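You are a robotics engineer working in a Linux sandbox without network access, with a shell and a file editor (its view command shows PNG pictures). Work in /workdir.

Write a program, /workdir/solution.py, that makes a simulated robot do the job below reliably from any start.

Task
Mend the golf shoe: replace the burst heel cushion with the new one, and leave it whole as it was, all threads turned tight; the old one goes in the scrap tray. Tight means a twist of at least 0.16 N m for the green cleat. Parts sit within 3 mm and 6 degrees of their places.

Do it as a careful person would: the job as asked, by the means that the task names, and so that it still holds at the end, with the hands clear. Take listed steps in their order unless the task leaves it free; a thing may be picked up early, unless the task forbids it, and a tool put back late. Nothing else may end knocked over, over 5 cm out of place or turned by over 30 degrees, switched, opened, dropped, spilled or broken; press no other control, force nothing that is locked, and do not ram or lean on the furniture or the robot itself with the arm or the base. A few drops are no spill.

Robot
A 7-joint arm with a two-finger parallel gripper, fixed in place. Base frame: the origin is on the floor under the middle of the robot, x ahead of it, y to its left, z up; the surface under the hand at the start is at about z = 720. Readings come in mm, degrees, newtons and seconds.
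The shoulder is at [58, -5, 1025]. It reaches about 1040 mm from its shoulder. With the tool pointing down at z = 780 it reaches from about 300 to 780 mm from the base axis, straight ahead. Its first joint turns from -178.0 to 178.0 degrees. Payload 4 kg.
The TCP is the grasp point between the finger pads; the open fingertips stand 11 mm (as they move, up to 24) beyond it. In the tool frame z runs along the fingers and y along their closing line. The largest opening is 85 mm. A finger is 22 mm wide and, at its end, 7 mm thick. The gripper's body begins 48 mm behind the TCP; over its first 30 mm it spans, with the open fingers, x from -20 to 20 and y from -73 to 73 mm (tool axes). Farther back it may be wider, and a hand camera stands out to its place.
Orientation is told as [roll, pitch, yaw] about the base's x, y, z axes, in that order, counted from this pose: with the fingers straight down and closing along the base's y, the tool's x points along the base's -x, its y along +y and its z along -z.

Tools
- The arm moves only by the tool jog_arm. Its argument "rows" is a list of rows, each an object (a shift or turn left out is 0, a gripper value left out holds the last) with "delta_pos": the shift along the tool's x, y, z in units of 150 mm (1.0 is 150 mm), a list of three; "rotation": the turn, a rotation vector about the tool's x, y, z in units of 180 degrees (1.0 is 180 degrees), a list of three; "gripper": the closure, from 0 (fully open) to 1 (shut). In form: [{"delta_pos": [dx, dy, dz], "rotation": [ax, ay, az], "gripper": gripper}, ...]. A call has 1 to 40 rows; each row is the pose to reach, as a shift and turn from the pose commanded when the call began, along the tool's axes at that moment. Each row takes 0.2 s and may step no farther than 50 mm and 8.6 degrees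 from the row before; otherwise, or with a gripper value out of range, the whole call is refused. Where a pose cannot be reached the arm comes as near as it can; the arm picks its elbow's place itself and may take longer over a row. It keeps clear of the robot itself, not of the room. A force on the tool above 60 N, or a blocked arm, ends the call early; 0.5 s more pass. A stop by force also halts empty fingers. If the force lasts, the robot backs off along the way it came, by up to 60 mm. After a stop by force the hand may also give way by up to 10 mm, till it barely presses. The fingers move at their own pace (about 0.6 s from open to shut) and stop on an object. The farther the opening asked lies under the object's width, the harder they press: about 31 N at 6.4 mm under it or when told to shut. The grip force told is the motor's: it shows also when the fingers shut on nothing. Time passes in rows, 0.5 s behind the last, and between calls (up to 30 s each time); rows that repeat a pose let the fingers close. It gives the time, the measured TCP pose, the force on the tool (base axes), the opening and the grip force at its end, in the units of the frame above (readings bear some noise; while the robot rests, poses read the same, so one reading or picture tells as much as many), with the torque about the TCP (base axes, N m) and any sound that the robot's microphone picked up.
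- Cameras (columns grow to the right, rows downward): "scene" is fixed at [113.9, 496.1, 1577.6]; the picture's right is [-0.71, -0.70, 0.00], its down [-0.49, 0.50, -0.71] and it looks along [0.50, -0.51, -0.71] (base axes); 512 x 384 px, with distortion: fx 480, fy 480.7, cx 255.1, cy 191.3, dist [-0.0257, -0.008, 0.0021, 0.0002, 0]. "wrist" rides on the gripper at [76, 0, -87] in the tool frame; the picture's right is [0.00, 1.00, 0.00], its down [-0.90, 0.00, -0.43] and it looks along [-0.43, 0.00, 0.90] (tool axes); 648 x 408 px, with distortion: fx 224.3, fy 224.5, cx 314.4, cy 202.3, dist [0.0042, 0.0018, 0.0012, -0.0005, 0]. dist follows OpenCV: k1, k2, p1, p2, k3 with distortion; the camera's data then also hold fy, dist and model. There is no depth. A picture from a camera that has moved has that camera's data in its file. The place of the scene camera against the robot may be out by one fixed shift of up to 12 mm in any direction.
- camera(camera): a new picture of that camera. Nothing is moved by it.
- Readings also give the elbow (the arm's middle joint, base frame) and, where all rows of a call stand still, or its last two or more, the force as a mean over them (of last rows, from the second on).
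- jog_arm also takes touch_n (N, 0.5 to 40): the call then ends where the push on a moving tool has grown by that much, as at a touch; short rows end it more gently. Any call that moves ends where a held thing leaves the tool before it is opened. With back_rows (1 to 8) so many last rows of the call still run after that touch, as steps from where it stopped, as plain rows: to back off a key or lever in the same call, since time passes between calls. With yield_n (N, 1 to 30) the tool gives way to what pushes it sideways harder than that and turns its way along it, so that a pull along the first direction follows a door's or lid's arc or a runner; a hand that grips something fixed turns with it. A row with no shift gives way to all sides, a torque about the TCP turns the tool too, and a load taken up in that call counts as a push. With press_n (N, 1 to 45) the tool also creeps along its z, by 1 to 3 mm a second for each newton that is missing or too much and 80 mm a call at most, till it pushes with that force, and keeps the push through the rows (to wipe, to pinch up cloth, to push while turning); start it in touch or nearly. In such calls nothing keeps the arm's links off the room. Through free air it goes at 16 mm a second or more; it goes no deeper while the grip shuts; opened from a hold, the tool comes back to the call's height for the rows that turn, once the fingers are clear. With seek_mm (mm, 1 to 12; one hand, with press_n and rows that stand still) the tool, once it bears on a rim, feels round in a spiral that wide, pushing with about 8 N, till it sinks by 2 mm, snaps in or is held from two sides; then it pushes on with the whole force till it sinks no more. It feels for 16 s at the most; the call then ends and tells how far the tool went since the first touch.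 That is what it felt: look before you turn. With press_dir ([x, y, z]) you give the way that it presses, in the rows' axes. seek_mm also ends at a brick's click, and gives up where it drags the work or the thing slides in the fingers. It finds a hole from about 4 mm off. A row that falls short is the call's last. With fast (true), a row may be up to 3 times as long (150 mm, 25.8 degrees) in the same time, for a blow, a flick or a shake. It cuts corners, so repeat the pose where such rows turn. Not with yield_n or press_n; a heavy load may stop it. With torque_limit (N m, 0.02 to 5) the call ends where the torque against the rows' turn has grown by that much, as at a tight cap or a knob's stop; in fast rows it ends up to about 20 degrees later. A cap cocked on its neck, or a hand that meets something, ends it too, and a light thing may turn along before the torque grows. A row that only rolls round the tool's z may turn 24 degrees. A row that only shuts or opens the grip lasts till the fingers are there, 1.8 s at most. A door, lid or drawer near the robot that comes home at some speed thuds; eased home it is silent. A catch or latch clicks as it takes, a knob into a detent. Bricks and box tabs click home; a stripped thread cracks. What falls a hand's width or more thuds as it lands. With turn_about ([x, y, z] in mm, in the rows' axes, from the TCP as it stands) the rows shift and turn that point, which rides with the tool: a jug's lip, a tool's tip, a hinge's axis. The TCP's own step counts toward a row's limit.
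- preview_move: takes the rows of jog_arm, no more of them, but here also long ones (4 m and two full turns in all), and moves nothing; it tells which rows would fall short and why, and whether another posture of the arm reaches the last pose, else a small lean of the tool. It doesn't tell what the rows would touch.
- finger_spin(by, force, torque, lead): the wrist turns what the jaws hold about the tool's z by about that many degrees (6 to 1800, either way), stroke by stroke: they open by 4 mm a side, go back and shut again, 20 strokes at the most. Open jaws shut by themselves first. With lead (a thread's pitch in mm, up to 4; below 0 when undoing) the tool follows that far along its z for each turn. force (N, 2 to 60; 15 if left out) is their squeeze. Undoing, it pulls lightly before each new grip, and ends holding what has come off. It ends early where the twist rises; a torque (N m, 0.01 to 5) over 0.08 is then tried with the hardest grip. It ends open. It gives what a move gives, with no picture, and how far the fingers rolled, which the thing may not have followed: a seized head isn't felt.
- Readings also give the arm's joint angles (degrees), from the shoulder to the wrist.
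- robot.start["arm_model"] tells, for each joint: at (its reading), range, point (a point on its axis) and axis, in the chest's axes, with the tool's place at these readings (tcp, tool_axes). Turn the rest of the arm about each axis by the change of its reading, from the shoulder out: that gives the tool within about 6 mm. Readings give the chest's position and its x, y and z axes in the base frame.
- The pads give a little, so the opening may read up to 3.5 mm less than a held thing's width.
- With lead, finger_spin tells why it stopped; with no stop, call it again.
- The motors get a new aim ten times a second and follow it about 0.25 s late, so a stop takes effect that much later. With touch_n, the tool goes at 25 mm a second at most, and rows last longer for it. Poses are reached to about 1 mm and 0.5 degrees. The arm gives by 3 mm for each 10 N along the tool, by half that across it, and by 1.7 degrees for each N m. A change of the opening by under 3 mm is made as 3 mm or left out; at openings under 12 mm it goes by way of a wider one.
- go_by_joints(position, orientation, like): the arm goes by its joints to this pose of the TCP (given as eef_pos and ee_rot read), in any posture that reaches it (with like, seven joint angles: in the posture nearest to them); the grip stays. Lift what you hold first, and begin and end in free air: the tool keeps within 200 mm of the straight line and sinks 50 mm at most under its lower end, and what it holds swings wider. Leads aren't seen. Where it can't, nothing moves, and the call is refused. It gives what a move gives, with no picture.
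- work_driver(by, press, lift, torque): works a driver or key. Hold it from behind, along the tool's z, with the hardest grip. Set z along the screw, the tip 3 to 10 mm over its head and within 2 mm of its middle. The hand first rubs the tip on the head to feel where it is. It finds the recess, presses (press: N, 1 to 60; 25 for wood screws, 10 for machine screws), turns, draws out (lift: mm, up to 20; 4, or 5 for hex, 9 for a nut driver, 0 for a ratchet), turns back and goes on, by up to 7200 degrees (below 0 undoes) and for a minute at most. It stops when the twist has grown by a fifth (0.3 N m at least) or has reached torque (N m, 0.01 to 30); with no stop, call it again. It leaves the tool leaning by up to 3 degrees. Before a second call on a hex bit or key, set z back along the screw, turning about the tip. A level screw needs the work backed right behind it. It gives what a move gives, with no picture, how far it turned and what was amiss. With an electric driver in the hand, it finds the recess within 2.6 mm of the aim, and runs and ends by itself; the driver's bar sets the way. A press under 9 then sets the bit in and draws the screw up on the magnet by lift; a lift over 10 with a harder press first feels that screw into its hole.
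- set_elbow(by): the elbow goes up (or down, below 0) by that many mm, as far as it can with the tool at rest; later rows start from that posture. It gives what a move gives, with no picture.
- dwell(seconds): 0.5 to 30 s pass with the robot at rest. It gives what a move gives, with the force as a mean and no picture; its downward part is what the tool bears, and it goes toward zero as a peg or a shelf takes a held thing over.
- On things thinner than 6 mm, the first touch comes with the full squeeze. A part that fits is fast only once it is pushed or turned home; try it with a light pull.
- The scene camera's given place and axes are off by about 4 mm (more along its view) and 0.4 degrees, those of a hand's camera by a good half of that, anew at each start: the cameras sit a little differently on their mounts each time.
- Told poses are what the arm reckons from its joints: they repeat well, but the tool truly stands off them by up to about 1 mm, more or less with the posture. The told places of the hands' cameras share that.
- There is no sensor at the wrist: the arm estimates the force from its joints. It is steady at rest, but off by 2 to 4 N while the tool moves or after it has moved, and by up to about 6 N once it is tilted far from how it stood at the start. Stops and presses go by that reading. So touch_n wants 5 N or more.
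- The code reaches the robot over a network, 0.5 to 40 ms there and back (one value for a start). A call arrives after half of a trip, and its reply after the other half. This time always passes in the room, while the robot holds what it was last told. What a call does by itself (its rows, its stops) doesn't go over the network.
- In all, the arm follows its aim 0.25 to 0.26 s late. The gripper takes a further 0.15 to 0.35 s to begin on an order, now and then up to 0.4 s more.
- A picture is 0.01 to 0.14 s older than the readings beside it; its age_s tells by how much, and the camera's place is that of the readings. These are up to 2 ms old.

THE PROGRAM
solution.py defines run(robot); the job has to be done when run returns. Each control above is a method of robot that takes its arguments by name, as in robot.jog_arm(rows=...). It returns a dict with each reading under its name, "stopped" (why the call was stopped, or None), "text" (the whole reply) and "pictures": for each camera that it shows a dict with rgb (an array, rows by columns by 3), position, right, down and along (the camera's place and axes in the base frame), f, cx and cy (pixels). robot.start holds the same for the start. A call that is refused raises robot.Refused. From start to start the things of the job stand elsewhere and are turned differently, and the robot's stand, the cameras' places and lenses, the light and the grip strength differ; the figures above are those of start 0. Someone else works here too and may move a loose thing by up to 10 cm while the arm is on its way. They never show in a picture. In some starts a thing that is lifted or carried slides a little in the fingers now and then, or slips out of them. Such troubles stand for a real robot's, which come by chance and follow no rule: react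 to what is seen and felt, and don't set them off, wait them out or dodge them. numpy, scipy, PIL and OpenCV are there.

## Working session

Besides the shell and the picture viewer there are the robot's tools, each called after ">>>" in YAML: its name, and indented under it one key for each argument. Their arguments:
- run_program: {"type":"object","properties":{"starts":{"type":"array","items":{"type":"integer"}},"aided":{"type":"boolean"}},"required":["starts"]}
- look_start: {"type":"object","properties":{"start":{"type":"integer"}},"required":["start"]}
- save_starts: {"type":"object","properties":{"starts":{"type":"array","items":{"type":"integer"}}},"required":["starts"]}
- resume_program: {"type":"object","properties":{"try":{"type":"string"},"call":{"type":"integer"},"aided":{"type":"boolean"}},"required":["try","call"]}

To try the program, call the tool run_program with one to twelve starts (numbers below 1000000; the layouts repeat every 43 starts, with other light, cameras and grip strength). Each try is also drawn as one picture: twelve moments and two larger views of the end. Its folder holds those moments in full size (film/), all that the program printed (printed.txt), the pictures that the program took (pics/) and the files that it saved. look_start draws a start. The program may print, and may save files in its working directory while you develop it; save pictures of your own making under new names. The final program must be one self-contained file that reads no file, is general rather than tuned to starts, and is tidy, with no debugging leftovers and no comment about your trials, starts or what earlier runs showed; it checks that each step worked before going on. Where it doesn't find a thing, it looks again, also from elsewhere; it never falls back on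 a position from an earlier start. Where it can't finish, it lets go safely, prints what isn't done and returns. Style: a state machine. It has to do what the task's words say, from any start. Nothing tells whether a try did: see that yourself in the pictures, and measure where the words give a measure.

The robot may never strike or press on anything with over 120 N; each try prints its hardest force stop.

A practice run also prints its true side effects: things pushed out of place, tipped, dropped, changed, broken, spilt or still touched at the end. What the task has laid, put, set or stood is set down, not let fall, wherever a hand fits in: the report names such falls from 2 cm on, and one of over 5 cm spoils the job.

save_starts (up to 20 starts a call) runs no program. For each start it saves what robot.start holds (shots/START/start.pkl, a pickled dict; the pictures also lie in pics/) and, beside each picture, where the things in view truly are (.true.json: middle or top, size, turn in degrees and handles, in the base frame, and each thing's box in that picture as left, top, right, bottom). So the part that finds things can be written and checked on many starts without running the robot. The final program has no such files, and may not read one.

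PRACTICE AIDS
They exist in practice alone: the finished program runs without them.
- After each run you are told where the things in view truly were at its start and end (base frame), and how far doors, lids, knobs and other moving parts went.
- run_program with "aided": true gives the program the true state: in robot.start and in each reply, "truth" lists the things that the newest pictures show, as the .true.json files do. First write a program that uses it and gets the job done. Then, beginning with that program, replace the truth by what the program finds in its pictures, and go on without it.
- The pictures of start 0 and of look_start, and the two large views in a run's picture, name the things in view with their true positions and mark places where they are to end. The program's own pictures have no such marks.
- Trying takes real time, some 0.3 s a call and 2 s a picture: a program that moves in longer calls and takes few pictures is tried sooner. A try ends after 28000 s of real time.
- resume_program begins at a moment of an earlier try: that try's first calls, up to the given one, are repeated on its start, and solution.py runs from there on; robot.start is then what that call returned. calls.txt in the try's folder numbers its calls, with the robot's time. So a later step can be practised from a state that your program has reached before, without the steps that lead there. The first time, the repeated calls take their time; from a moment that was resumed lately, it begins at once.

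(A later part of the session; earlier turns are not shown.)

>>> run_program:
  starts: [0,1,3,5,7,13]
  aided: true

```text
start 0: the program ran to its end; ended at 116 s after 90 calls; force stops 0; side effects: none; picture: runs/010_start0/film.png
truly, at the start (base frame, mm): new cushion middle [642.0, -120.0, 738.0], turned -132.0 degrees; orange heel wedge middle [634.0, 116.0, 868.0], turned -90.0 degrees; grey shank plate middle [634.0, 94.0, 881.0], turned -90.0 degrees; black heel tread middle [634.0, 116.0, 882.0], turned -90.0 degrees; green cleat middle [612.0, 0.0, 882.0], turned -90.0 degrees; green cleat middle [650.0, 0.0, 882.0], turned -90.0 degrees; green cleat middle [631.0, -42.0, 882.0], turned -90.0 degrees; green cleat middle [633.0, 146.0, 892.0], turned -90.0 degrees; green cleat middle [633.0, 84.0, 892.0], turned -90.0 degrees; scrap tray top [658.0, 350.0, 734.0], turned -90.0 degrees
truly, at the end (base frame, mm): new cushion middle [534.0, -123.0, 738.0], turned -131.0 degrees; orange heel wedge middle [634.0, 116.0, 868.0], turned -90.0 degrees; grey shank plate middle [634.0, 94.0, 881.0], turned -90.0 degrees; black heel tread middle [634.0, 116.0, 882.0], turned -90.0 degrees; green cleat middle [612.0, 0.0, 882.0], turned -90.0 degrees; green cleat middle [650.0, 0.0, 882.0], turned -90.0 degrees; green cleat middle [631.0, -42.0, 882.0], turned -90.0 degrees; green cleat middle [633.0, 146.0, 892.0], turned -90.0 degrees; green cleat middle [633.0, 84.0, 892.0], turned -90.0 degrees; scrap tray top [658.0, 350.0, 734.0], turned -90.0 degrees; golf shoe middle [633.0, 51.0, 813.0], turned -90.0 degrees; golf shoe board middle [598.0, 50.0, 725.0], turned -90.0 degrees; leaflet middle [871.0, -225.0, 853.0], turned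 -91.0 degrees
ck: 80.3 | p: [534.7, -122.9, 800.3] | ee_rot: [-0.2, 0.3, -130.8] | F: [-0.1, 0.3, -1.1] | T: [-0.18, -0.23, -0.11] | width: 32.8 | gf: 30.1 | q: [-33.2, 45.6, -29.8, 95.3, 28.5, 46.9, 40.2]
[c1 155] clock: 81.8 | p: [534.8, -123.2, 950.6] | ee_rot: [-0.2, 0.4, -130.8] | F: [0.4, 0.5, -1.4] | T: [-0.05, -0.26, -0.23] | width: 32.8 | gf: 30.6 | q: [-37.1, 34.3, -36.9, 84.7, 20.9, 68.1, 46.4]
[c2 159] clock: 84.4 | p: [604.2, 116.3, 950.3] | ee_rot: [-0.2, 0.3, -130.8] | F: [-0.4, -1.1, -0.8] | T: [-0.02, -0.31, -0.13] | width: 32.8 | gf: 30.6 | q: [-5.6, 42.2, -34.7, 69.6, 23.0, 74.7, 21.3]
[c3 162] clock: 87.1 | p: [554.6, -142.6, 950.6] | ee_rot: [0.1, 0.3, -130.8] | F: [2.0, -0.3, 0.3] | T: [0.06, -0.02, 0.01] | width: 32.8 | gf: 30.6 | q: [-36.7, 37.0, -35.8, 79.5, 21.7, 70.2, 48.3]
[c4 166] clock: 89.5 | p: [554.4, -143.7, 775.5] | ee_rot: [0.0, 0.3, -130.9] | F: [-0.6, -0.1, -1.6] | T: [-0.04, -0.27, -0.04] | width: 32.8 | gf: 30.7 | q: [-33.6, 50.1, -29.0, 90.9, 30.3, 46.8, 41.4]
   T new cushion [554.0, -144.0, 753.0] [36.0, 34.0, 16.0] -131.0 1 [745.0, 761.0]
   T new cushion [554.0, -144.0, 738.0] [36.0, 34.0, 16.0] -131.0 0 [730.0, 747.0]
[grip 186] clock: 101.4 | p: [554.4, -143.9, 761.0] | ee_rot: [0.0, -0.2, -130.8] | F: [1.9, -0.7, 0.1] | mean force: [1.6, -0.68, 0.17] | T: [-0.07, 0.1, -0.09] | width: 32.8 | gf: 30.9 | q: [-32.3, 51.3, -27.2, 91.0, 30.4, 45.4, 41.2]
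[c0 188] clock: 102.8 | p: [554.1, -143.6, 800.5] | ee_rot: [0.0, -0.2, -130.9] | F: [0.0, -0.4, 0.3] | T: [0.15, -0.38, -0.18] | width: 32.8 | gf: 30.8 | q: [-33.3, 47.7, -29.0, 89.9, 28.2, 50.0, 42.9]
[c1 192] clock: 105.1 | p: [553.6, -143.5, 949.3] | ee_rot: [0.0, -0.2, -130.8] | F: [-1.4, -0.6, 0.1] | T: [0.09, -0.43, 0.02] | width: 32.8 | gf: 30.2 | q: [-36.0, 36.9, -34.8, 79.5, 21.5, 70.3, 48.5]
[c2 195] clock: 107.7 | p: [605.3, 115.5, 950.9] | ee_rot: [0.0, 0.2, -130.9] | F: [0.9, -0.9, -0.2] | T: [0.12, -0.13, -0.2] | width: 32.8 | gf: 30.8 | q: [-5.0, 42.0, -33.5, 69.4, 22.4, 74.7, 21.8]
[c3 198] clock: 110.4 | p: [533.8, -122.9, 950.2] | ee_rot: [0.1, -0.2, -131.3] | F: [0.3, 0.2, -0.1] | T: [0.07, -0.18, -0.02] | width: 32.8 | gf: 30.5 | q: [-35.8, 33.7, -35.0, 85.0, 20.3, 67.8, 46.3]
[c4 201] clock: 112.1 | p: [534.7, -122.4, 775.0] | ee_rot: [0.1, -0.2, -131.2] | F: [0.7, -0.7, -0.5] | T: [0.11, -0.07, 0.03] | width: 32.8 | gf: 31.1 | q: [-31.6, 47.8, -27.8, 96.2, 30.3, 43.7, 38.0]
   T new cushion [534.0, -123.0, 753.0] [36.0, 34.0, 16.0] -131.0 0 [744.0, 761.0]

start 1: the program ran to its end; ended at 113 s after 90 calls; force stops 0; side effects: none; picture: runs/010_start1/film.png
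truly, at the start (base frame, mm): new cushion middle [609.0, -248.0, 738.0], turned 176.0 degrees; orange heel wedge middle [634.0, 16.0, 868.0], turned -90.0 degrees; grey shank plate middle [634.0, -6.0, 881.0], turned -90.0 degrees; black heel tread middle [634.0, 16.0, 882.0], turned -90.0 degrees; green cleat middle [612.0, -100.0, 882.0], turned -90.0 degrees; green cleat middle [650.0, -100.0, 882.0], turned -90.0 degrees; green cleat middle [631.0, -142.0, 882.0], turned -90.0 degrees; green cleat middle [633.0, 46.0, 892.0], turned -90.0 degrees; green cleat middle [633.0, -16.0, 892.0], turned -90.0 degrees; scrap tray top [658.0, 250.0, 734.0], turned -90.0 degrees
truly, at the end (base frame, mm): new cushion middle [535.0, -224.0, 738.0], turned 176.0 degrees; orange heel wedge middle [634.0, 16.0, 868.0], turned -90.0 degrees; grey shank plate middle [634.0, -6.0, 881.0], turned -90.0 degrees; black heel tread middle [634.0, 16.0, 882.0], turned -90.0 degrees; green cleat middle [612.0, -100.0, 882.0], turned -90.0 degrees; green cleat middle [650.0, -100.0, 882.0], turned -90.0 degrees; green cleat middle [631.0, -142.0, 882.0], turned -90.0 degrees; green cleat middle [633.0, 46.0, 892.0], turned -90.0 degrees; green cleat middle [633.0, -16.0, 892.0], turned -90.0 degrees; scrap tray top [658.0, 250.0, 734.0], turned -90.0 degrees; golf shoe middle [633.0, -49.0, 813.0], turned -90.0 degrees; golf shoe board middle [598.0, -50.0, 725.0], turned -90.0 degrees; leaflet middle [865.0, -339.0, 853.0], turned -91.0 degrees
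2, 17.7, 43.7, 7.6]
[c0 144] clock: 79.6 | p: [533.1, -225.0, 801.2] | ee_rot: [-0.1, -0.2, 176.1] | F: [-0.9, 1.3, -0.9] | T: [-0.18, -0.02, 0.05] | width: 32.5 | gf: 36.6 | q: [-35.6, 46.1, -17.0, 87.9, 16.3, 48.7, 8.8]
[c1 146] clock: 81.3 | p: [533.9, -224.8, 950.8] | ee_rot: [-0.1, -0.3, 176.1] | F: [0.0, 0.6, 0.0] | T: [-0.12, 0.08, 0.09] | width: 32.5 | gf: 35.9 | q: [-37.5, 35.6, -21.0, 77.1, 12.8, 69.9, 11.7]
[c2 149] clock: 83.2 | p: [604.9, 15.3, 950.2] | ee_rot: [0.0, -0.3, 176.0] | F: [-1.0, -0.4, 0.2] | T: [-0.01, -0.1, 0.06] | width: 32.5 | gf: 37.1 | q: [-10.0, 38.4, -21.3, 72.3, 13.7, 72.1, -15.4]
[c3 151] clock: 85.1 | p: [553.9, -244.7, 949.7] | ee_rot: [-0.2, -0.3, 176.1] | F: [-1.7, -1.0, 0.7] | T: [0.06, -0.11, 0.0] | width: 32.5 | gf: 36.3 | q: [-37.2, 39.1, -20.2, 70.7, 13.1, 72.7, 13.3]
[c4 154] clock: 86.8 | p: [553.5, -243.5, 775.6] | ee_rot: [0.0, -0.2, 176.1] | F: [-0.4, 0.0, 0.0] | T: [-0.11, -0.11, 0.07] | width: 32.5 | gf: 37.2 | q: [-35.8, 51.1, -17.0, 82.6, 17.5, 49.1, 9.4]
   T new cushion [554.0, -244.0, 753.0] [36.0, 34.0, 16.0] 176.0 0 [745.0, 761.0]
   T new cushion [553.0, -244.0, 738.0] [36.0, 34.0, 16.0] 176.0 0 [730.0, 747.0]
[grip 171] clock: 97.9 | p: [553.4, -243.9, 761.7] | ee_rot: [0.4, 0.1, 176.1] | F: [-0.8, 0.0, 3.2] | mean force: [-1.14, 0.07, 2.6] | T: [-0.02, -0.07, 0.09] | width: 32.5 | gf: 36.8 | q: [-35.2, 52.1, -15.8, 83.5, 17.6, 46.7, 9.1]
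[c0 174] clock: 99.2 | p: [553.2, -244.7, 800.5] | ee_rot: [0.2, 0.1, 176.1] | F: [0.2, 0.5, -1.4] | T: [-0.09, 0.1, 0.0] | width: 32.5 | gf: 36.7 | q: [-35.8, 48.6, -16.8, 82.2, 16.3, 51.4, 10.2]
[c1 176] clock: 100.8 | p: [553.4, -244.7, 950.5] | ee_rot: [0.3, 0.1, 176.1] | F: [-0.7, -0.8, -0.8] | T: [0.08, -0.05, 0.1] | width: 32.5 | gf: 36.8 | q: [-37.0, 38.6, -19.9, 71.5, 13.1, 72.0, 13.2]
[c2 179] clock: 102.8 | p: [604.9, 15.2, 951.4] | ee_rot: [0.2, 0.1, 176.1] | F: [-0.9, 0.0, 0.8] | T: [-0.04, -0.1, 0.13] | width: 32.5 | gf: 36.8 | q: [-9.6, 38.0, -20.7, 72.5, 13.5, 71.8, -15.2]
[c3 182] clock: 105.5 | p: [534.3, -224.0, 950.8] | ee_rot: [0.2, 0.1, 175.8] | F: [-0.2, -0.2, 0.6] | T: [-0.01, 0.01, 0.03] | width: 32.5 | gf: 36.9 | q: [-37.0, 35.1, -20.3, 77.7, 12.5, 69.1, 11.4]
[c4 185] clock: 108.0 | p: [534.2, -224.4, 775.2] | ee_rot: [0.2, 0.1, 175.7] | F: [-0.8, 2.3, 0.3] | T: [-0.44, -0.03, 0.18] | width: 32.5 | gf: 36.7 | q: [-34.5, 48.2, -15.3, 89.2, 16.5, 44.6, 8.0]
   T new cushion [534.0, -225.0, 752.0] [36.0, 34.0, 16.0] 176.0 1 [744.0, 761.0]

start 3: the program ran to its end; ended at 117 s after 90 calls; force stops 0; side effects: none; picture: runs/010_start3/film.png
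truly, at the start (base frame, mm): new cushion middle [669.0, -320.0, 738.0], turned 36.0 degrees; orange heel wedge middle [634.0, -84.0, 868.0], turned -90.0 degrees; grey shank plate middle [634.0, -106.0, 881.0], turned -90.0 degrees; black heel tread middle [634.0, -84.0, 882.0], turned -90.0 degrees; green cleat middle [612.0, -200.0, 882.0], turned -90.0 degrees; green cleat middle [650.0, -200.0, 882.0], turned -90.0 degrees; green cleat middle [631.0, -242.0, 882.0], turned -90.0 degrees; green cleat middle [633.0, -54.0, 892.0], turned -90.0 degrees; green cleat middle [633.0, -116.0, 892.0], turned -90.0 degrees; scrap tray top [658.0, 150.0, 734.0], turned -90.0 degrees
truly, at the end (base frame, mm): new cushion middle [532.0, -326.0, 738.0], turned 38.0 degrees; orange heel wedge middle [630.0, -86.0, 868.0], turned -94.0 degrees; grey shank plate middle [629.0, -107.0, 881.0], turned -94.0 degrees; black heel tread middle [630.0, -86.0, 882.0], turned -94.0 degrees; green cleat middle [601.0, -199.0, 882.0], turned -94.0 degrees; green cleat middle [617.0, -242.0, 882.0], turned -94.0 degrees; green cleat middle [631.0, -55.0, 892.0], turned -94.0 degrees; green cleat middle [627.0, -117.0, 892.0], turned -94.0 degrees; scrap tray top [658.0, 150.0, 734.0], turned -90.0 degrees; golf shoe middle [625.0, -150.0, 813.0], turned -94.0 degrees; golf shoe board middle [598.0, -150.0, 725.0], turned -90.0 degrees; leaflet middle [881.0, -439.0, 853.0], turned -90.0 degrees
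.8, 53.1]
[c0 153] clock: 87.1 | p: [532.9, -325.5, 799.9] | ee_rot: [0.4, -0.9, -142.9] | F: [0.0, 0.8, -1.8] | T: [-0.08, -0.06, 0.18] | width: 32.8 | gf: 29.6 | q: [-47.4, 52.9, -25.8, 76.1, 25.7, 56.7, 53.6]
[c1 156] clock: 88.8 | p: [533.0, -325.3, 950.9] | ee_rot: [0.3, -0.8, -142.8] | F: [0.4, -0.1, -1.7] | T: [0.11, 0.08, 0.09] | width: 32.8 | gf: 29.5 | q: [-48.4, 43.6, -30.1, 64.9, 21.7, 76.7, 57.5]
[c2 159] clock: 90.7 | p: [604.8, -85.2, 949.7] | ee_rot: [0.4, -0.7, -142.9] | F: [0.5, -1.1, -0.9] | T: [0.15, 0.03, 0.14] | width: 32.8 | gf: 29.5 | q: [-24.2, 40.8, -30.4, 70.6, 20.9, 74.0, 31.2]
[c3 161] clock: 92.6 | p: [554.4, -345.4, 950.1] | ee_rot: [0.2, -0.5, -142.9] | F: [0.2, -0.8, -0.5] | T: [0.15, 0.07, 0.22] | width: 32.8 | gf: 29.2 | q: [-46.9, 47.7, -29.3, 56.6, 22.0, 80.3, 59.5]
[c4 164] clock: 94.3 | p: [554.8, -345.2, 775.0] | ee_rot: [0.4, -0.5, -142.8] | F: [0.5, 0.1, 0.1] | T: [0.1, 0.04, 0.12] | width: 32.8 | gf: 28.7 | q: [-46.4, 58.0, -24.7, 69.3, 25.6, 57.8, 55.6]
   T new cushion [557.0, -344.0, 752.0] [36.0, 34.0, 16.0] 38.0 4 [743.0, 762.0]
   T new cushion [556.0, -344.0, 738.0] [36.0, 34.0, 16.0] 38.0 0 [730.0, 747.0]
[grip 182] clock: 104.1 | p: [556.8, -345.7, 761.6] | ee_rot: [0.2, -0.2, -141.9] | F: [2.5, -2.6, 1.7] | mean force: [1.54, -1.69, 1.12] | T: [0.01, -0.03, 0.27] | width: 32.8 | gf: 29.6 | q: [-46.6, 59.5, -25.1, 69.1, 26.2, 56.7, 56.3]
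[c0 185] clock: 105.4 | p: [556.3, -345.1, 800.8] | ee_rot: [0.1, -0.1, -142.0] | F: [0.2, -1.1, -0.8] | T: [0.35, 0.02, -0.02] | width: 32.8 | gf: 29.9 | q: [-46.9, 56.4, -26.0, 67.8, 24.8, 61.1, 57.3]
[c1 187] clock: 107.1 | p: [556.2, -344.8, 950.9] | ee_rot: [0.0, -0.1, -142.0] | F: [0.0, -0.7, -0.3] | T: [0.26, 0.1, 0.1] | width: 32.8 | gf: 29.3 | q: [-46.9, 47.9, -29.4, 56.1, 21.8, 80.7, 60.5]
[c2 189] clock: 109.0 | p: [603.6, -84.9, 949.1] | ee_rot: [0.1, -0.2, -142.0] | F: [0.3, -0.9, -0.1] | T: [0.18, 0.19, 0.25] | width: 32.8 | gf: 30.0 | q: [-24.5, 40.6, -30.4, 71.1, 20.3, 73.5, 32.5]
[c3 192] clock: 110.9 | p: [533.4, -324.2, 950.4] | ee_rot: [-0.1, 0.0, -141.9] | F: [1.2, 0.5, -0.2] | T: [0.16, 0.24, 0.21] | width: 32.8 | gf: 29.8 | q: [-48.7, 43.7, -30.1, 64.8, 20.8, 76.6, 59.0]
[c4 195] clock: 112.6 | p: [533.7, -326.2, 774.9] | ee_rot: [-0.1, 0.3, -142.1] | F: [-0.3, -1.3, 2.3] | T: [0.22, -0.19, 0.1] | width: 32.8 | gf: 29.8 | q: [-47.7, 55.1, -25.0, 76.5, 25.1, 53.8, 55.2]
   T new cushion [534.0, -326.0, 752.0] [36.0, 34.0, 16.0] 39.0 1 [743.0, 761.0]

start 5: the program ran to its end; ended at 116 s after 90 calls; force stops 0; side effects: none; picture: runs/010_start5/film.png
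truly, at the start (base frame, mm): new cushion middle [554.0, -215.0, 738.0], turned 7.0 degrees; orange heel wedge middle [634.0, 16.0, 868.0], turned -90.0 degrees; grey shank plate middle [634.0, -6.0, 881.0], turned -90.0 degrees; black heel tread middle [634.0, 16.0, 882.0], turned -90.0 degrees; green cleat middle [612.0, -100.0, 882.0], turned -90.0 degrees; green cleat middle [650.0, -100.0, 882.0], turned -90.0 degrees; green cleat middle [631.0, -142.0, 882.0], turned -90.0 degrees; green cleat middle [633.0, 46.0, 892.0], turned -90.0 degrees; green cleat middle [633.0, -16.0, 892.0], turned -90.0 degrees; scrap tray top [658.0, 250.0, 734.0], turned -90.0 degrees; golf shoe middle [633.0, -49.0, 813.0], turned -90.0 degrees
truly, at the end (base frame, mm): new cushion middle [534.0, -224.0, 738.0], turned 7.0 degrees; orange heel wedge middle [634.0, 16.0, 868.0], turned -90.0 degrees; grey shank plate middle [634.0, -6.0, 881.0], turned -90.0 degrees; black heel tread middle [634.0, 16.0, 882.0], turned -90.0 degrees; green cleat middle [612.0, -100.0, 882.0], turned -90.0 degrees; green cleat middle [650.0, -100.0, 882.0], turned -90.0 degrees; green cleat middle [631.0, -142.0, 882.0], turned -90.0 degrees; green cleat middle [633.0, 46.0, 892.0], turned -90.0 degrees; green cleat middle [633.0, -16.0, 892.0], turned -90.0 degrees; scrap tray top [658.0, 250.0, 734.0], turned -90.0 degrees; golf shoe middle [633.0, -49.0, 813.0], turned -90.0 degrees; golf shoe board middle [598.0, -50.0, 725.0], turned -90.0 degrees; leaflet middle [886.0, -353.0, 853.0], turned -91.0 degrees
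, 15.8]
[c0 154] clock: 85.8 | p: [533.7, -224.1, 800.6] | ee_rot: [0.0, -0.3, -172.7] | F: [-0.3, -0.3, 0.3] | T: [0.18, -0.1, 0.11] | width: 32.5 | gf: 42.4 | q: [-37.5, 46.8, -20.7, 87.8, 20.0, 49.3, 16.9]
[c1 156] clock: 87.3 | p: [534.0, -224.0, 950.2] | ee_rot: [0.1, 0.0, -172.7] | F: [-0.9, 1.4, -0.9] | T: [0.01, -0.04, 0.25] | width: 32.5 | gf: 42.9 | q: [-39.6, 36.0, -25.0, 77.5, 15.4, 69.8, 20.8]
[c2 159] clock: 89.2 | p: [603.3, 16.9, 949.3] | ee_rot: [0.2, -0.1, -172.7] | F: [-1.7, -0.4, 1.3] | T: [0.14, -0.36, 0.14] | width: 32.5 | gf: 42.7 | q: [-11.5, 38.6, -24.9, 72.9, 16.2, 71.9, -6.2]
[c3 161] clock: 91.2 | p: [554.2, -244.2, 949.4] | ee_rot: [-0.1, 0.0, -172.6] | F: [-2.0, 0.7, 1.0] | T: [0.03, -0.28, 0.24] | width: 32.5 | gf: 43.1 | q: [-39.8, 39.8, -25.6, 70.9, 16.8, 72.9, 21.9]
[c4 164] clock: 92.9 | p: [554.3, -244.4, 775.6] | ee_rot: [0.1, 0.0, -172.6] | F: [-1.4, 1.2, 1.4] | T: [-0.16, -0.21, 0.14] | width: 32.5 | gf: 42.3 | q: [-37.6, 51.7, -20.2, 82.6, 21.1, 49.5, 18.1]
   T new cushion [554.0, -245.0, 753.0] [36.0, 34.0, 16.0] 7.0 1 [744.0, 761.0]
   T new cushion [554.0, -245.0, 738.0] [36.0, 34.0, 16.0] 7.0 0 [730.0, 747.0]
[grip 184] clock: 103.0 | p: [555.4, -244.3, 761.0] | ee_rot: [0.1, -0.1, -173.1] | F: [-2.5, -0.4, 0.6] | mean force: [-2.63, -0.07, 0.54] | T: [0.11, -0.39, 0.05] | width: 32.5 | gf: 42.9 | q: [-36.9, 52.9, -19.0, 82.7, 20.7, 47.8, 17.8]
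[c0 187] clock: 104.3 | p: [555.3, -244.6, 799.8] | ee_rot: [0.1, -0.1, -173.1] | F: [-0.8, 0.0, 1.4] | T: [0.01, -0.01, 0.14] | width: 32.5 | gf: 43.5 | q: [-37.4, 49.5, -20.0, 81.5, 19.3, 52.4, 18.9]
[c1 189] clock: 105.9 | p: [554.2, -244.7, 950.2] | ee_rot: [0.1, -0.1, -173.1] | F: [-1.3, -0.4, 1.4] | T: [0.2, -0.09, 0.07] | width: 32.5 | gf: 42.9 | q: [-39.0, 39.5, -24.1, 70.9, 15.9, 72.8, 22.1]
[c2 191] clock: 107.8 | p: [604.9, 15.9, 951.2] | ee_rot: [0.1, 0.3, -173.3] | F: [-1.9, 0.2, 0.9] | T: [0.04, -0.24, 0.17] | width: 32.5 | gf: 43.1 | q: [-11.6, 38.4, -24.6, 72.8, 15.9, 71.7, -6.4]
[c3 193] clock: 109.7 | p: [534.5, -224.4, 950.3] | ee_rot: [-0.1, 0.2, -173.1] | F: [-3.5, -0.6, 1.7] | T: [0.15, -0.42, 0.11] | width: 32.5 | gf: 42.4 | q: [-39.4, 36.0, -24.4, 77.4, 14.8, 69.7, 20.9]
[c4 196] clock: 111.4 | p: [535.0, -222.9, 774.7] | ee_rot: [0.0, 0.0, -173.1] | F: [-1.7, -0.5, 2.2] | T: [0.11, -0.22, 0.02] | width: 32.5 | gf: 42.9 | q: [-36.2, 48.9, -18.6, 88.8, 19.7, 45.5, 16.5]
   T new cushion [534.0, -224.0, 752.0] [36.0, 34.0, 16.0] 7.0 0 [744.0, 760.0]

start 7: the program ran to its end; ended at 112 s after 88 calls; force stops 1, the hardest at 60 N; side effects: none; picture: runs/010_start7/film.png
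truly, at the start (base frame, mm): new cushion middle [664.0, -17.0, 738.0], turned -145.0 degrees; orange heel wedge middle [634.0, 216.0, 868.0], turned -90.0 degrees; grey shank plate middle [634.0, 194.0, 881.0], turned -90.0 degrees; black heel tread middle [634.0, 216.0, 882.0], turned -90.0 degrees; green cleat middle [612.0, 100.0, 882.0], turned -90.0 degrees; green cleat middle [650.0, 100.0, 882.0], turned -90.0 degrees; green cleat middle [631.0, 58.0, 882.0], turned -90.0 degrees; green cleat middle [633.0, 246.0, 892.0], turned -90.0 degrees; green cleat middle [633.0, 184.0, 892.0], turned -90.0 degrees; scrap tray top [658.0, 450.0, 734.0], turned -90.0 degrees; golf shoe middle [633.0, 151.0, 813.0], turned -90.0 degrees
truly, at the end (base frame, mm): new cushion middle [534.0, -24.0, 738.0], turned -146.0 degrees; orange heel wedge middle [633.0, 215.0, 868.0], turned -92.0 degrees; green cleat middle [607.0, 100.0, 882.0], turned -92.0 degrees; green cleat middle [625.0, 58.0, 882.0], turned -92.0 degrees; scrap tray top [658.0, 450.0, 734.0], turned -90.0 degrees; golf shoe middle [630.0, 151.0, 813.0], turned -92.0 degrees; golf shoe board middle [598.0, 150.0, 725.0], turned -90.0 degrees; leaflet middle [889.0, -143.0, 853.0], turned -90.0 degrees
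12.8, 64.9, 26.1] | stops so far: 1, the hardest at 60 N
[c2 155] clock: 84.9 | p: [605.2, 216.5, 950.5] | ee_rot: [0.0, 0.0, -145.8] | F: [-2.6, 2.4, 2.4] | T: [-0.33, -0.45, -0.1] | width: 32.4 | gf: 35.2 | q: [10.9, 44.3, -23.3, 61.5, 16.4, 77.1, 2.4] | stops so far: 1, the hardest at 60 N
[c3 158] clock: 86.8 | p: [553.7, -43.7, 950.3] | ee_rot: [-0.1, -0.2, -146.2] | F: [-1.7, 2.3, 1.8] | T: [-0.19, -0.15, -0.01] | width: 32.4 | gf: 35.9 | q: [-19.4, 32.1, -23.2, 83.8, 13.2, 67.0, 28.0] | stops so far: 1, the hardest at 60 N
[c4 161] clock: 88.6 | p: [554.8, -44.0, 774.6] | ee_rot: [0.1, -0.3, -146.2] | F: [-1.4, 2.3, 1.7] | T: [-0.37, -0.14, -0.06] | width: 32.4 | gf: 35.9 | q: [-16.7, 46.5, -18.7, 94.8, 20.6, 42.4, 21.8] | stops so far: 1, the hardest at 60 N
   T new cushion [554.0, -45.0, 753.0] [36.0, 34.0, 16.0] -146.0 1 [745.0, 761.0]
   T new cushion [554.0, -45.0, 738.0] [36.0, 34.0, 16.0] -146.0 0 [730.0, 747.0]
[grip 181] clock: 98.8 | p: [554.2, -45.2, 760.3] | ee_rot: [0.0, 0.2, -145.7] | F: [-3.3, 1.6, 1.6] | mean force: [-3.4, 2.05, 1.67] | T: [-0.18, -0.35, 0.08] | width: 32.4 | gf: 36.0 | q: [-16.8, 47.8, -18.2, 95.6, 20.9, 39.9, 22.3] | stops so far: 1, the hardest at 60 N
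[c0 184] clock: 100.2 | p: [554.7, -45.8, 799.9] | ee_rot: [0.0, 0.2, -145.7] | F: [-5.1, 2.7, 1.8] | T: [-0.43, -0.66, -0.08] | width: 32.4 | gf: 36.0 | q: [-17.9, 43.9, -19.9, 94.4, 19.2, 45.0, 23.7] | stops so far: 1, the hardest at 60 N
[c1 186] clock: 101.7 | p: [553.4, -45.8, 950.6] | ee_rot: [0.0, 0.2, -145.7] | F: [-2.1, 0.3, -0.1] | T: [0.03, -0.17, -0.14] | width: 32.4 | gf: 35.3 | q: [-20.1, 32.0, -23.7, 84.1, 13.3, 66.5, 28.7] | stops so far: 1, the hardest at 60 N
[c2 188] clock: 103.6 | p: [604.4, 216.5, 949.2] | ee_rot: [0.1, 0.1, -145.7] | F: [-2.0, 1.9, 0.8] | T: [-0.24, -0.28, -0.03] | width: 32.4 | gf: 35.8 | q: [11.2, 44.0, -22.6, 62.0, 16.0, 76.7, 2.6] | stops so far: 1, the hardest at 60 N
[c3 190] clock: 105.5 | p: [534.0, -23.3, 950.5] | ee_rot: [-0.1, 0.3, -145.6] | F: [-1.9, 1.4, 0.0] | T: [-0.14, -0.09, -0.06] | width: 32.4 | gf: 35.8 | q: [-19.3, 29.5, -24.9, 88.6, 13.0, 64.6, 26.0] | stops so far: 1, the hardest at 60 N
[c4 193] clock: 107.3 | p: [534.2, -23.9, 774.3] | ee_rot: [0.0, 0.2, -145.7] | F: [-1.9, 1.0, 2.1] | T: [-0.14, -0.21, 0.12] | width: 32.4 | gf: 35.7 | q: [-14.8, 44.4, -18.0, 99.9, 20.0, 38.8, 20.2] | stops so far: 1, the hardest at 60 N
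   T new cushion [534.0, -24.0, 753.0] [36.0, 34.0, 16.0] -146.0 0 [744.0, 761.0]

start 13: the program ran to its end; ended at 112 s after 88 calls; force stops 1, the hardest at 60 N; side effects: none; picture: runs/010_start13/film.png
truly, at the start (base frame, mm): new cushion middle [636.0, -122.0, 738.0], turned 19.0 degrees; orange heel wedge middle [634.0, 116.0, 868.0], turned -90.0 degrees; grey shank plate middle [634.0, 94.0, 881.0], turned -90.0 degrees; black heel tread middle [634.0, 116.0, 882.0], turned -90.0 degrees; green cleat middle [612.0, 0.0, 882.0], turned -90.0 degrees; green cleat middle [650.0, 0.0, 882.0], turned -90.0 degrees; green cleat middle [631.0, -42.0, 882.0], turned -90.0 degrees; green cleat middle [633.0, 146.0, 892.0], turned -90.0 degrees; green cleat middle [633.0, 84.0, 892.0], turned -90.0 degrees; scrap tray top [658.0, 350.0, 734.0], turned -90.0 degrees
truly, at the end (base frame, mm): new cushion middle [533.0, -125.0, 738.0], turned 20.0 degrees; orange heel wedge middle [633.0, 116.0, 868.0], turned -91.0 degrees; black heel tread middle [633.0, 116.0, 882.0], turned -91.0 degrees; green cleat middle [610.0, 0.0, 882.0], turned -91.0 degrees; green cleat middle [629.0, -42.0, 882.0], turned -91.0 degrees; green cleat middle [633.0, 146.0, 892.0], turned -91.0 degrees; golf shoe middle [632.0, 51.0, 813.0], turned -91.0 degrees; golf shoe board middle [598.0, 50.0, 725.0], turned -90.0 degrees; leaflet middle [875.0, -242.0, 853.0], turned -90.0 degrees
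27.4, 84.9, 15.4, 66.7, 21.6] | stops so far: 1, the hardest at 60 N
[c2 157] clock: 84.4 | p: [604.2, 115.6, 950.2] | ee_rot: [0.1, -0.1, -160.3] | F: [-0.4, -1.0, 0.1] | T: [0.16, -0.05, 0.01] | width: 32.4 | gf: 42.9 | q: [-1.5, 40.6, -26.3, 69.6, 17.5, 73.8, -4.4] | stops so far: 1, the hardest at 60 N
[c3 159] clock: 86.4 | p: [553.8, -143.9, 950.2] | ee_rot: [-0.2, 0.1, -160.2] | F: [1.1, 0.5, -0.3] | T: [0.01, 0.33, -0.02] | width: 32.4 | gf: 42.6 | q: [-32.4, 35.2, -27.4, 79.7, 16.3, 69.1, 23.3] | stops so far: 1, the hardest at 60 N
[c4 162] clock: 88.1 | p: [554.2, -144.1, 775.0] | ee_rot: [0.0, 0.1, -160.2] | F: [-0.3, 1.3, 1.3] | T: [0.08, 0.03, 0.11] | width: 32.4 | gf: 42.7 | q: [-28.9, 48.4, -20.9, 91.0, 22.2, 44.7, 18.3] | stops so far: 1, the hardest at 60 N
   T new cushion [554.0, -144.0, 752.0] [36.0, 34.0, 16.0] 20.0 3 [743.0, 761.0]
   T new cushion [554.0, -145.0, 738.0] [36.0, 34.0, 16.0] 20.0 0 [730.0, 747.0]
[grip 180] clock: 98.4 | p: [554.4, -146.0, 760.7] | ee_rot: [0.0, 0.1, -160.2] | F: [0.2, 0.0, 0.0] | mean force: [-0.26, 0.05, 0.22] | T: [0.17, 0.04, 0.04] | width: 32.4 | gf: 42.8 | q: [-28.5, 49.7, -19.8, 91.3, 22.2, 42.8, 18.6] | stops so far: 1, the hardest at 60 N
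[c0 183] clock: 99.7 | p: [554.2, -145.9, 800.5] | ee_rot: [0.0, 0.2, -160.2] | F: [0.6, 0.7, -0.6] | T: [0.09, 0.01, 0.06] | width: 32.4 | gf: 42.2 | q: [-29.4, 45.9, -21.2, 90.2, 20.5, 47.6, 19.9] | stops so far: 1, the hardest at 60 N
[c1 185] clock: 101.4 | p: [553.8, -145.6, 950.6] | ee_rot: [0.0, 0.2, -160.2] | F: [1.2, 0.2, 0.1] | T: [0.17, 0.16, 0.05] | width: 32.4 | gf: 43.1 | q: [-31.9, 34.9, -26.1, 79.7, 15.6, 68.8, 24.1] | stops so far: 1, the hardest at 60 N
[c2 188] clock: 103.3 | p: [603.4, 114.9, 949.6] | ee_rot: [0.1, 0.1, -160.3] | F: [0.5, 0.3, 0.0] | T: [0.22, -0.02, -0.06] | width: 32.4 | gf: 42.1 | q: [-1.3, 40.2, -25.6, 70.1, 17.0, 73.2, -4.1] | stops so far: 1, the hardest at 60 N
[c3 191] clock: 105.3 | p: [533.7, -124.5, 950.0] | ee_rot: [-0.1, 0.2, -160.2] | F: [-0.2, 0.2, -0.4] | T: [0.09, -0.02, -0.05] | width: 32.4 | gf: 42.6 | q: [-31.4, 31.8, -26.3, 85.3, 14.6, 66.2, 22.4] | stops so far: 1, the hardest at 60 N
[c4 194] clock: 107.0 | p: [534.7, -125.1, 775.4] | ee_rot: [0.1, 0.1, -160.2] | F: [0.1, -1.1, -0.7] | T: [0.23, 0.11, -0.17] | width: 32.4 | gf: 42.7 | q: [-27.7, 46.1, -20.4, 96.4, 22.2, 41.4, 16.0] | stops so far: 1, the hardest at 60 N
   T new cushion [534.0, -125.0, 753.0] [36.0, 34.0, 16.0] 20.0 0 [745.0, 761.0]
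```

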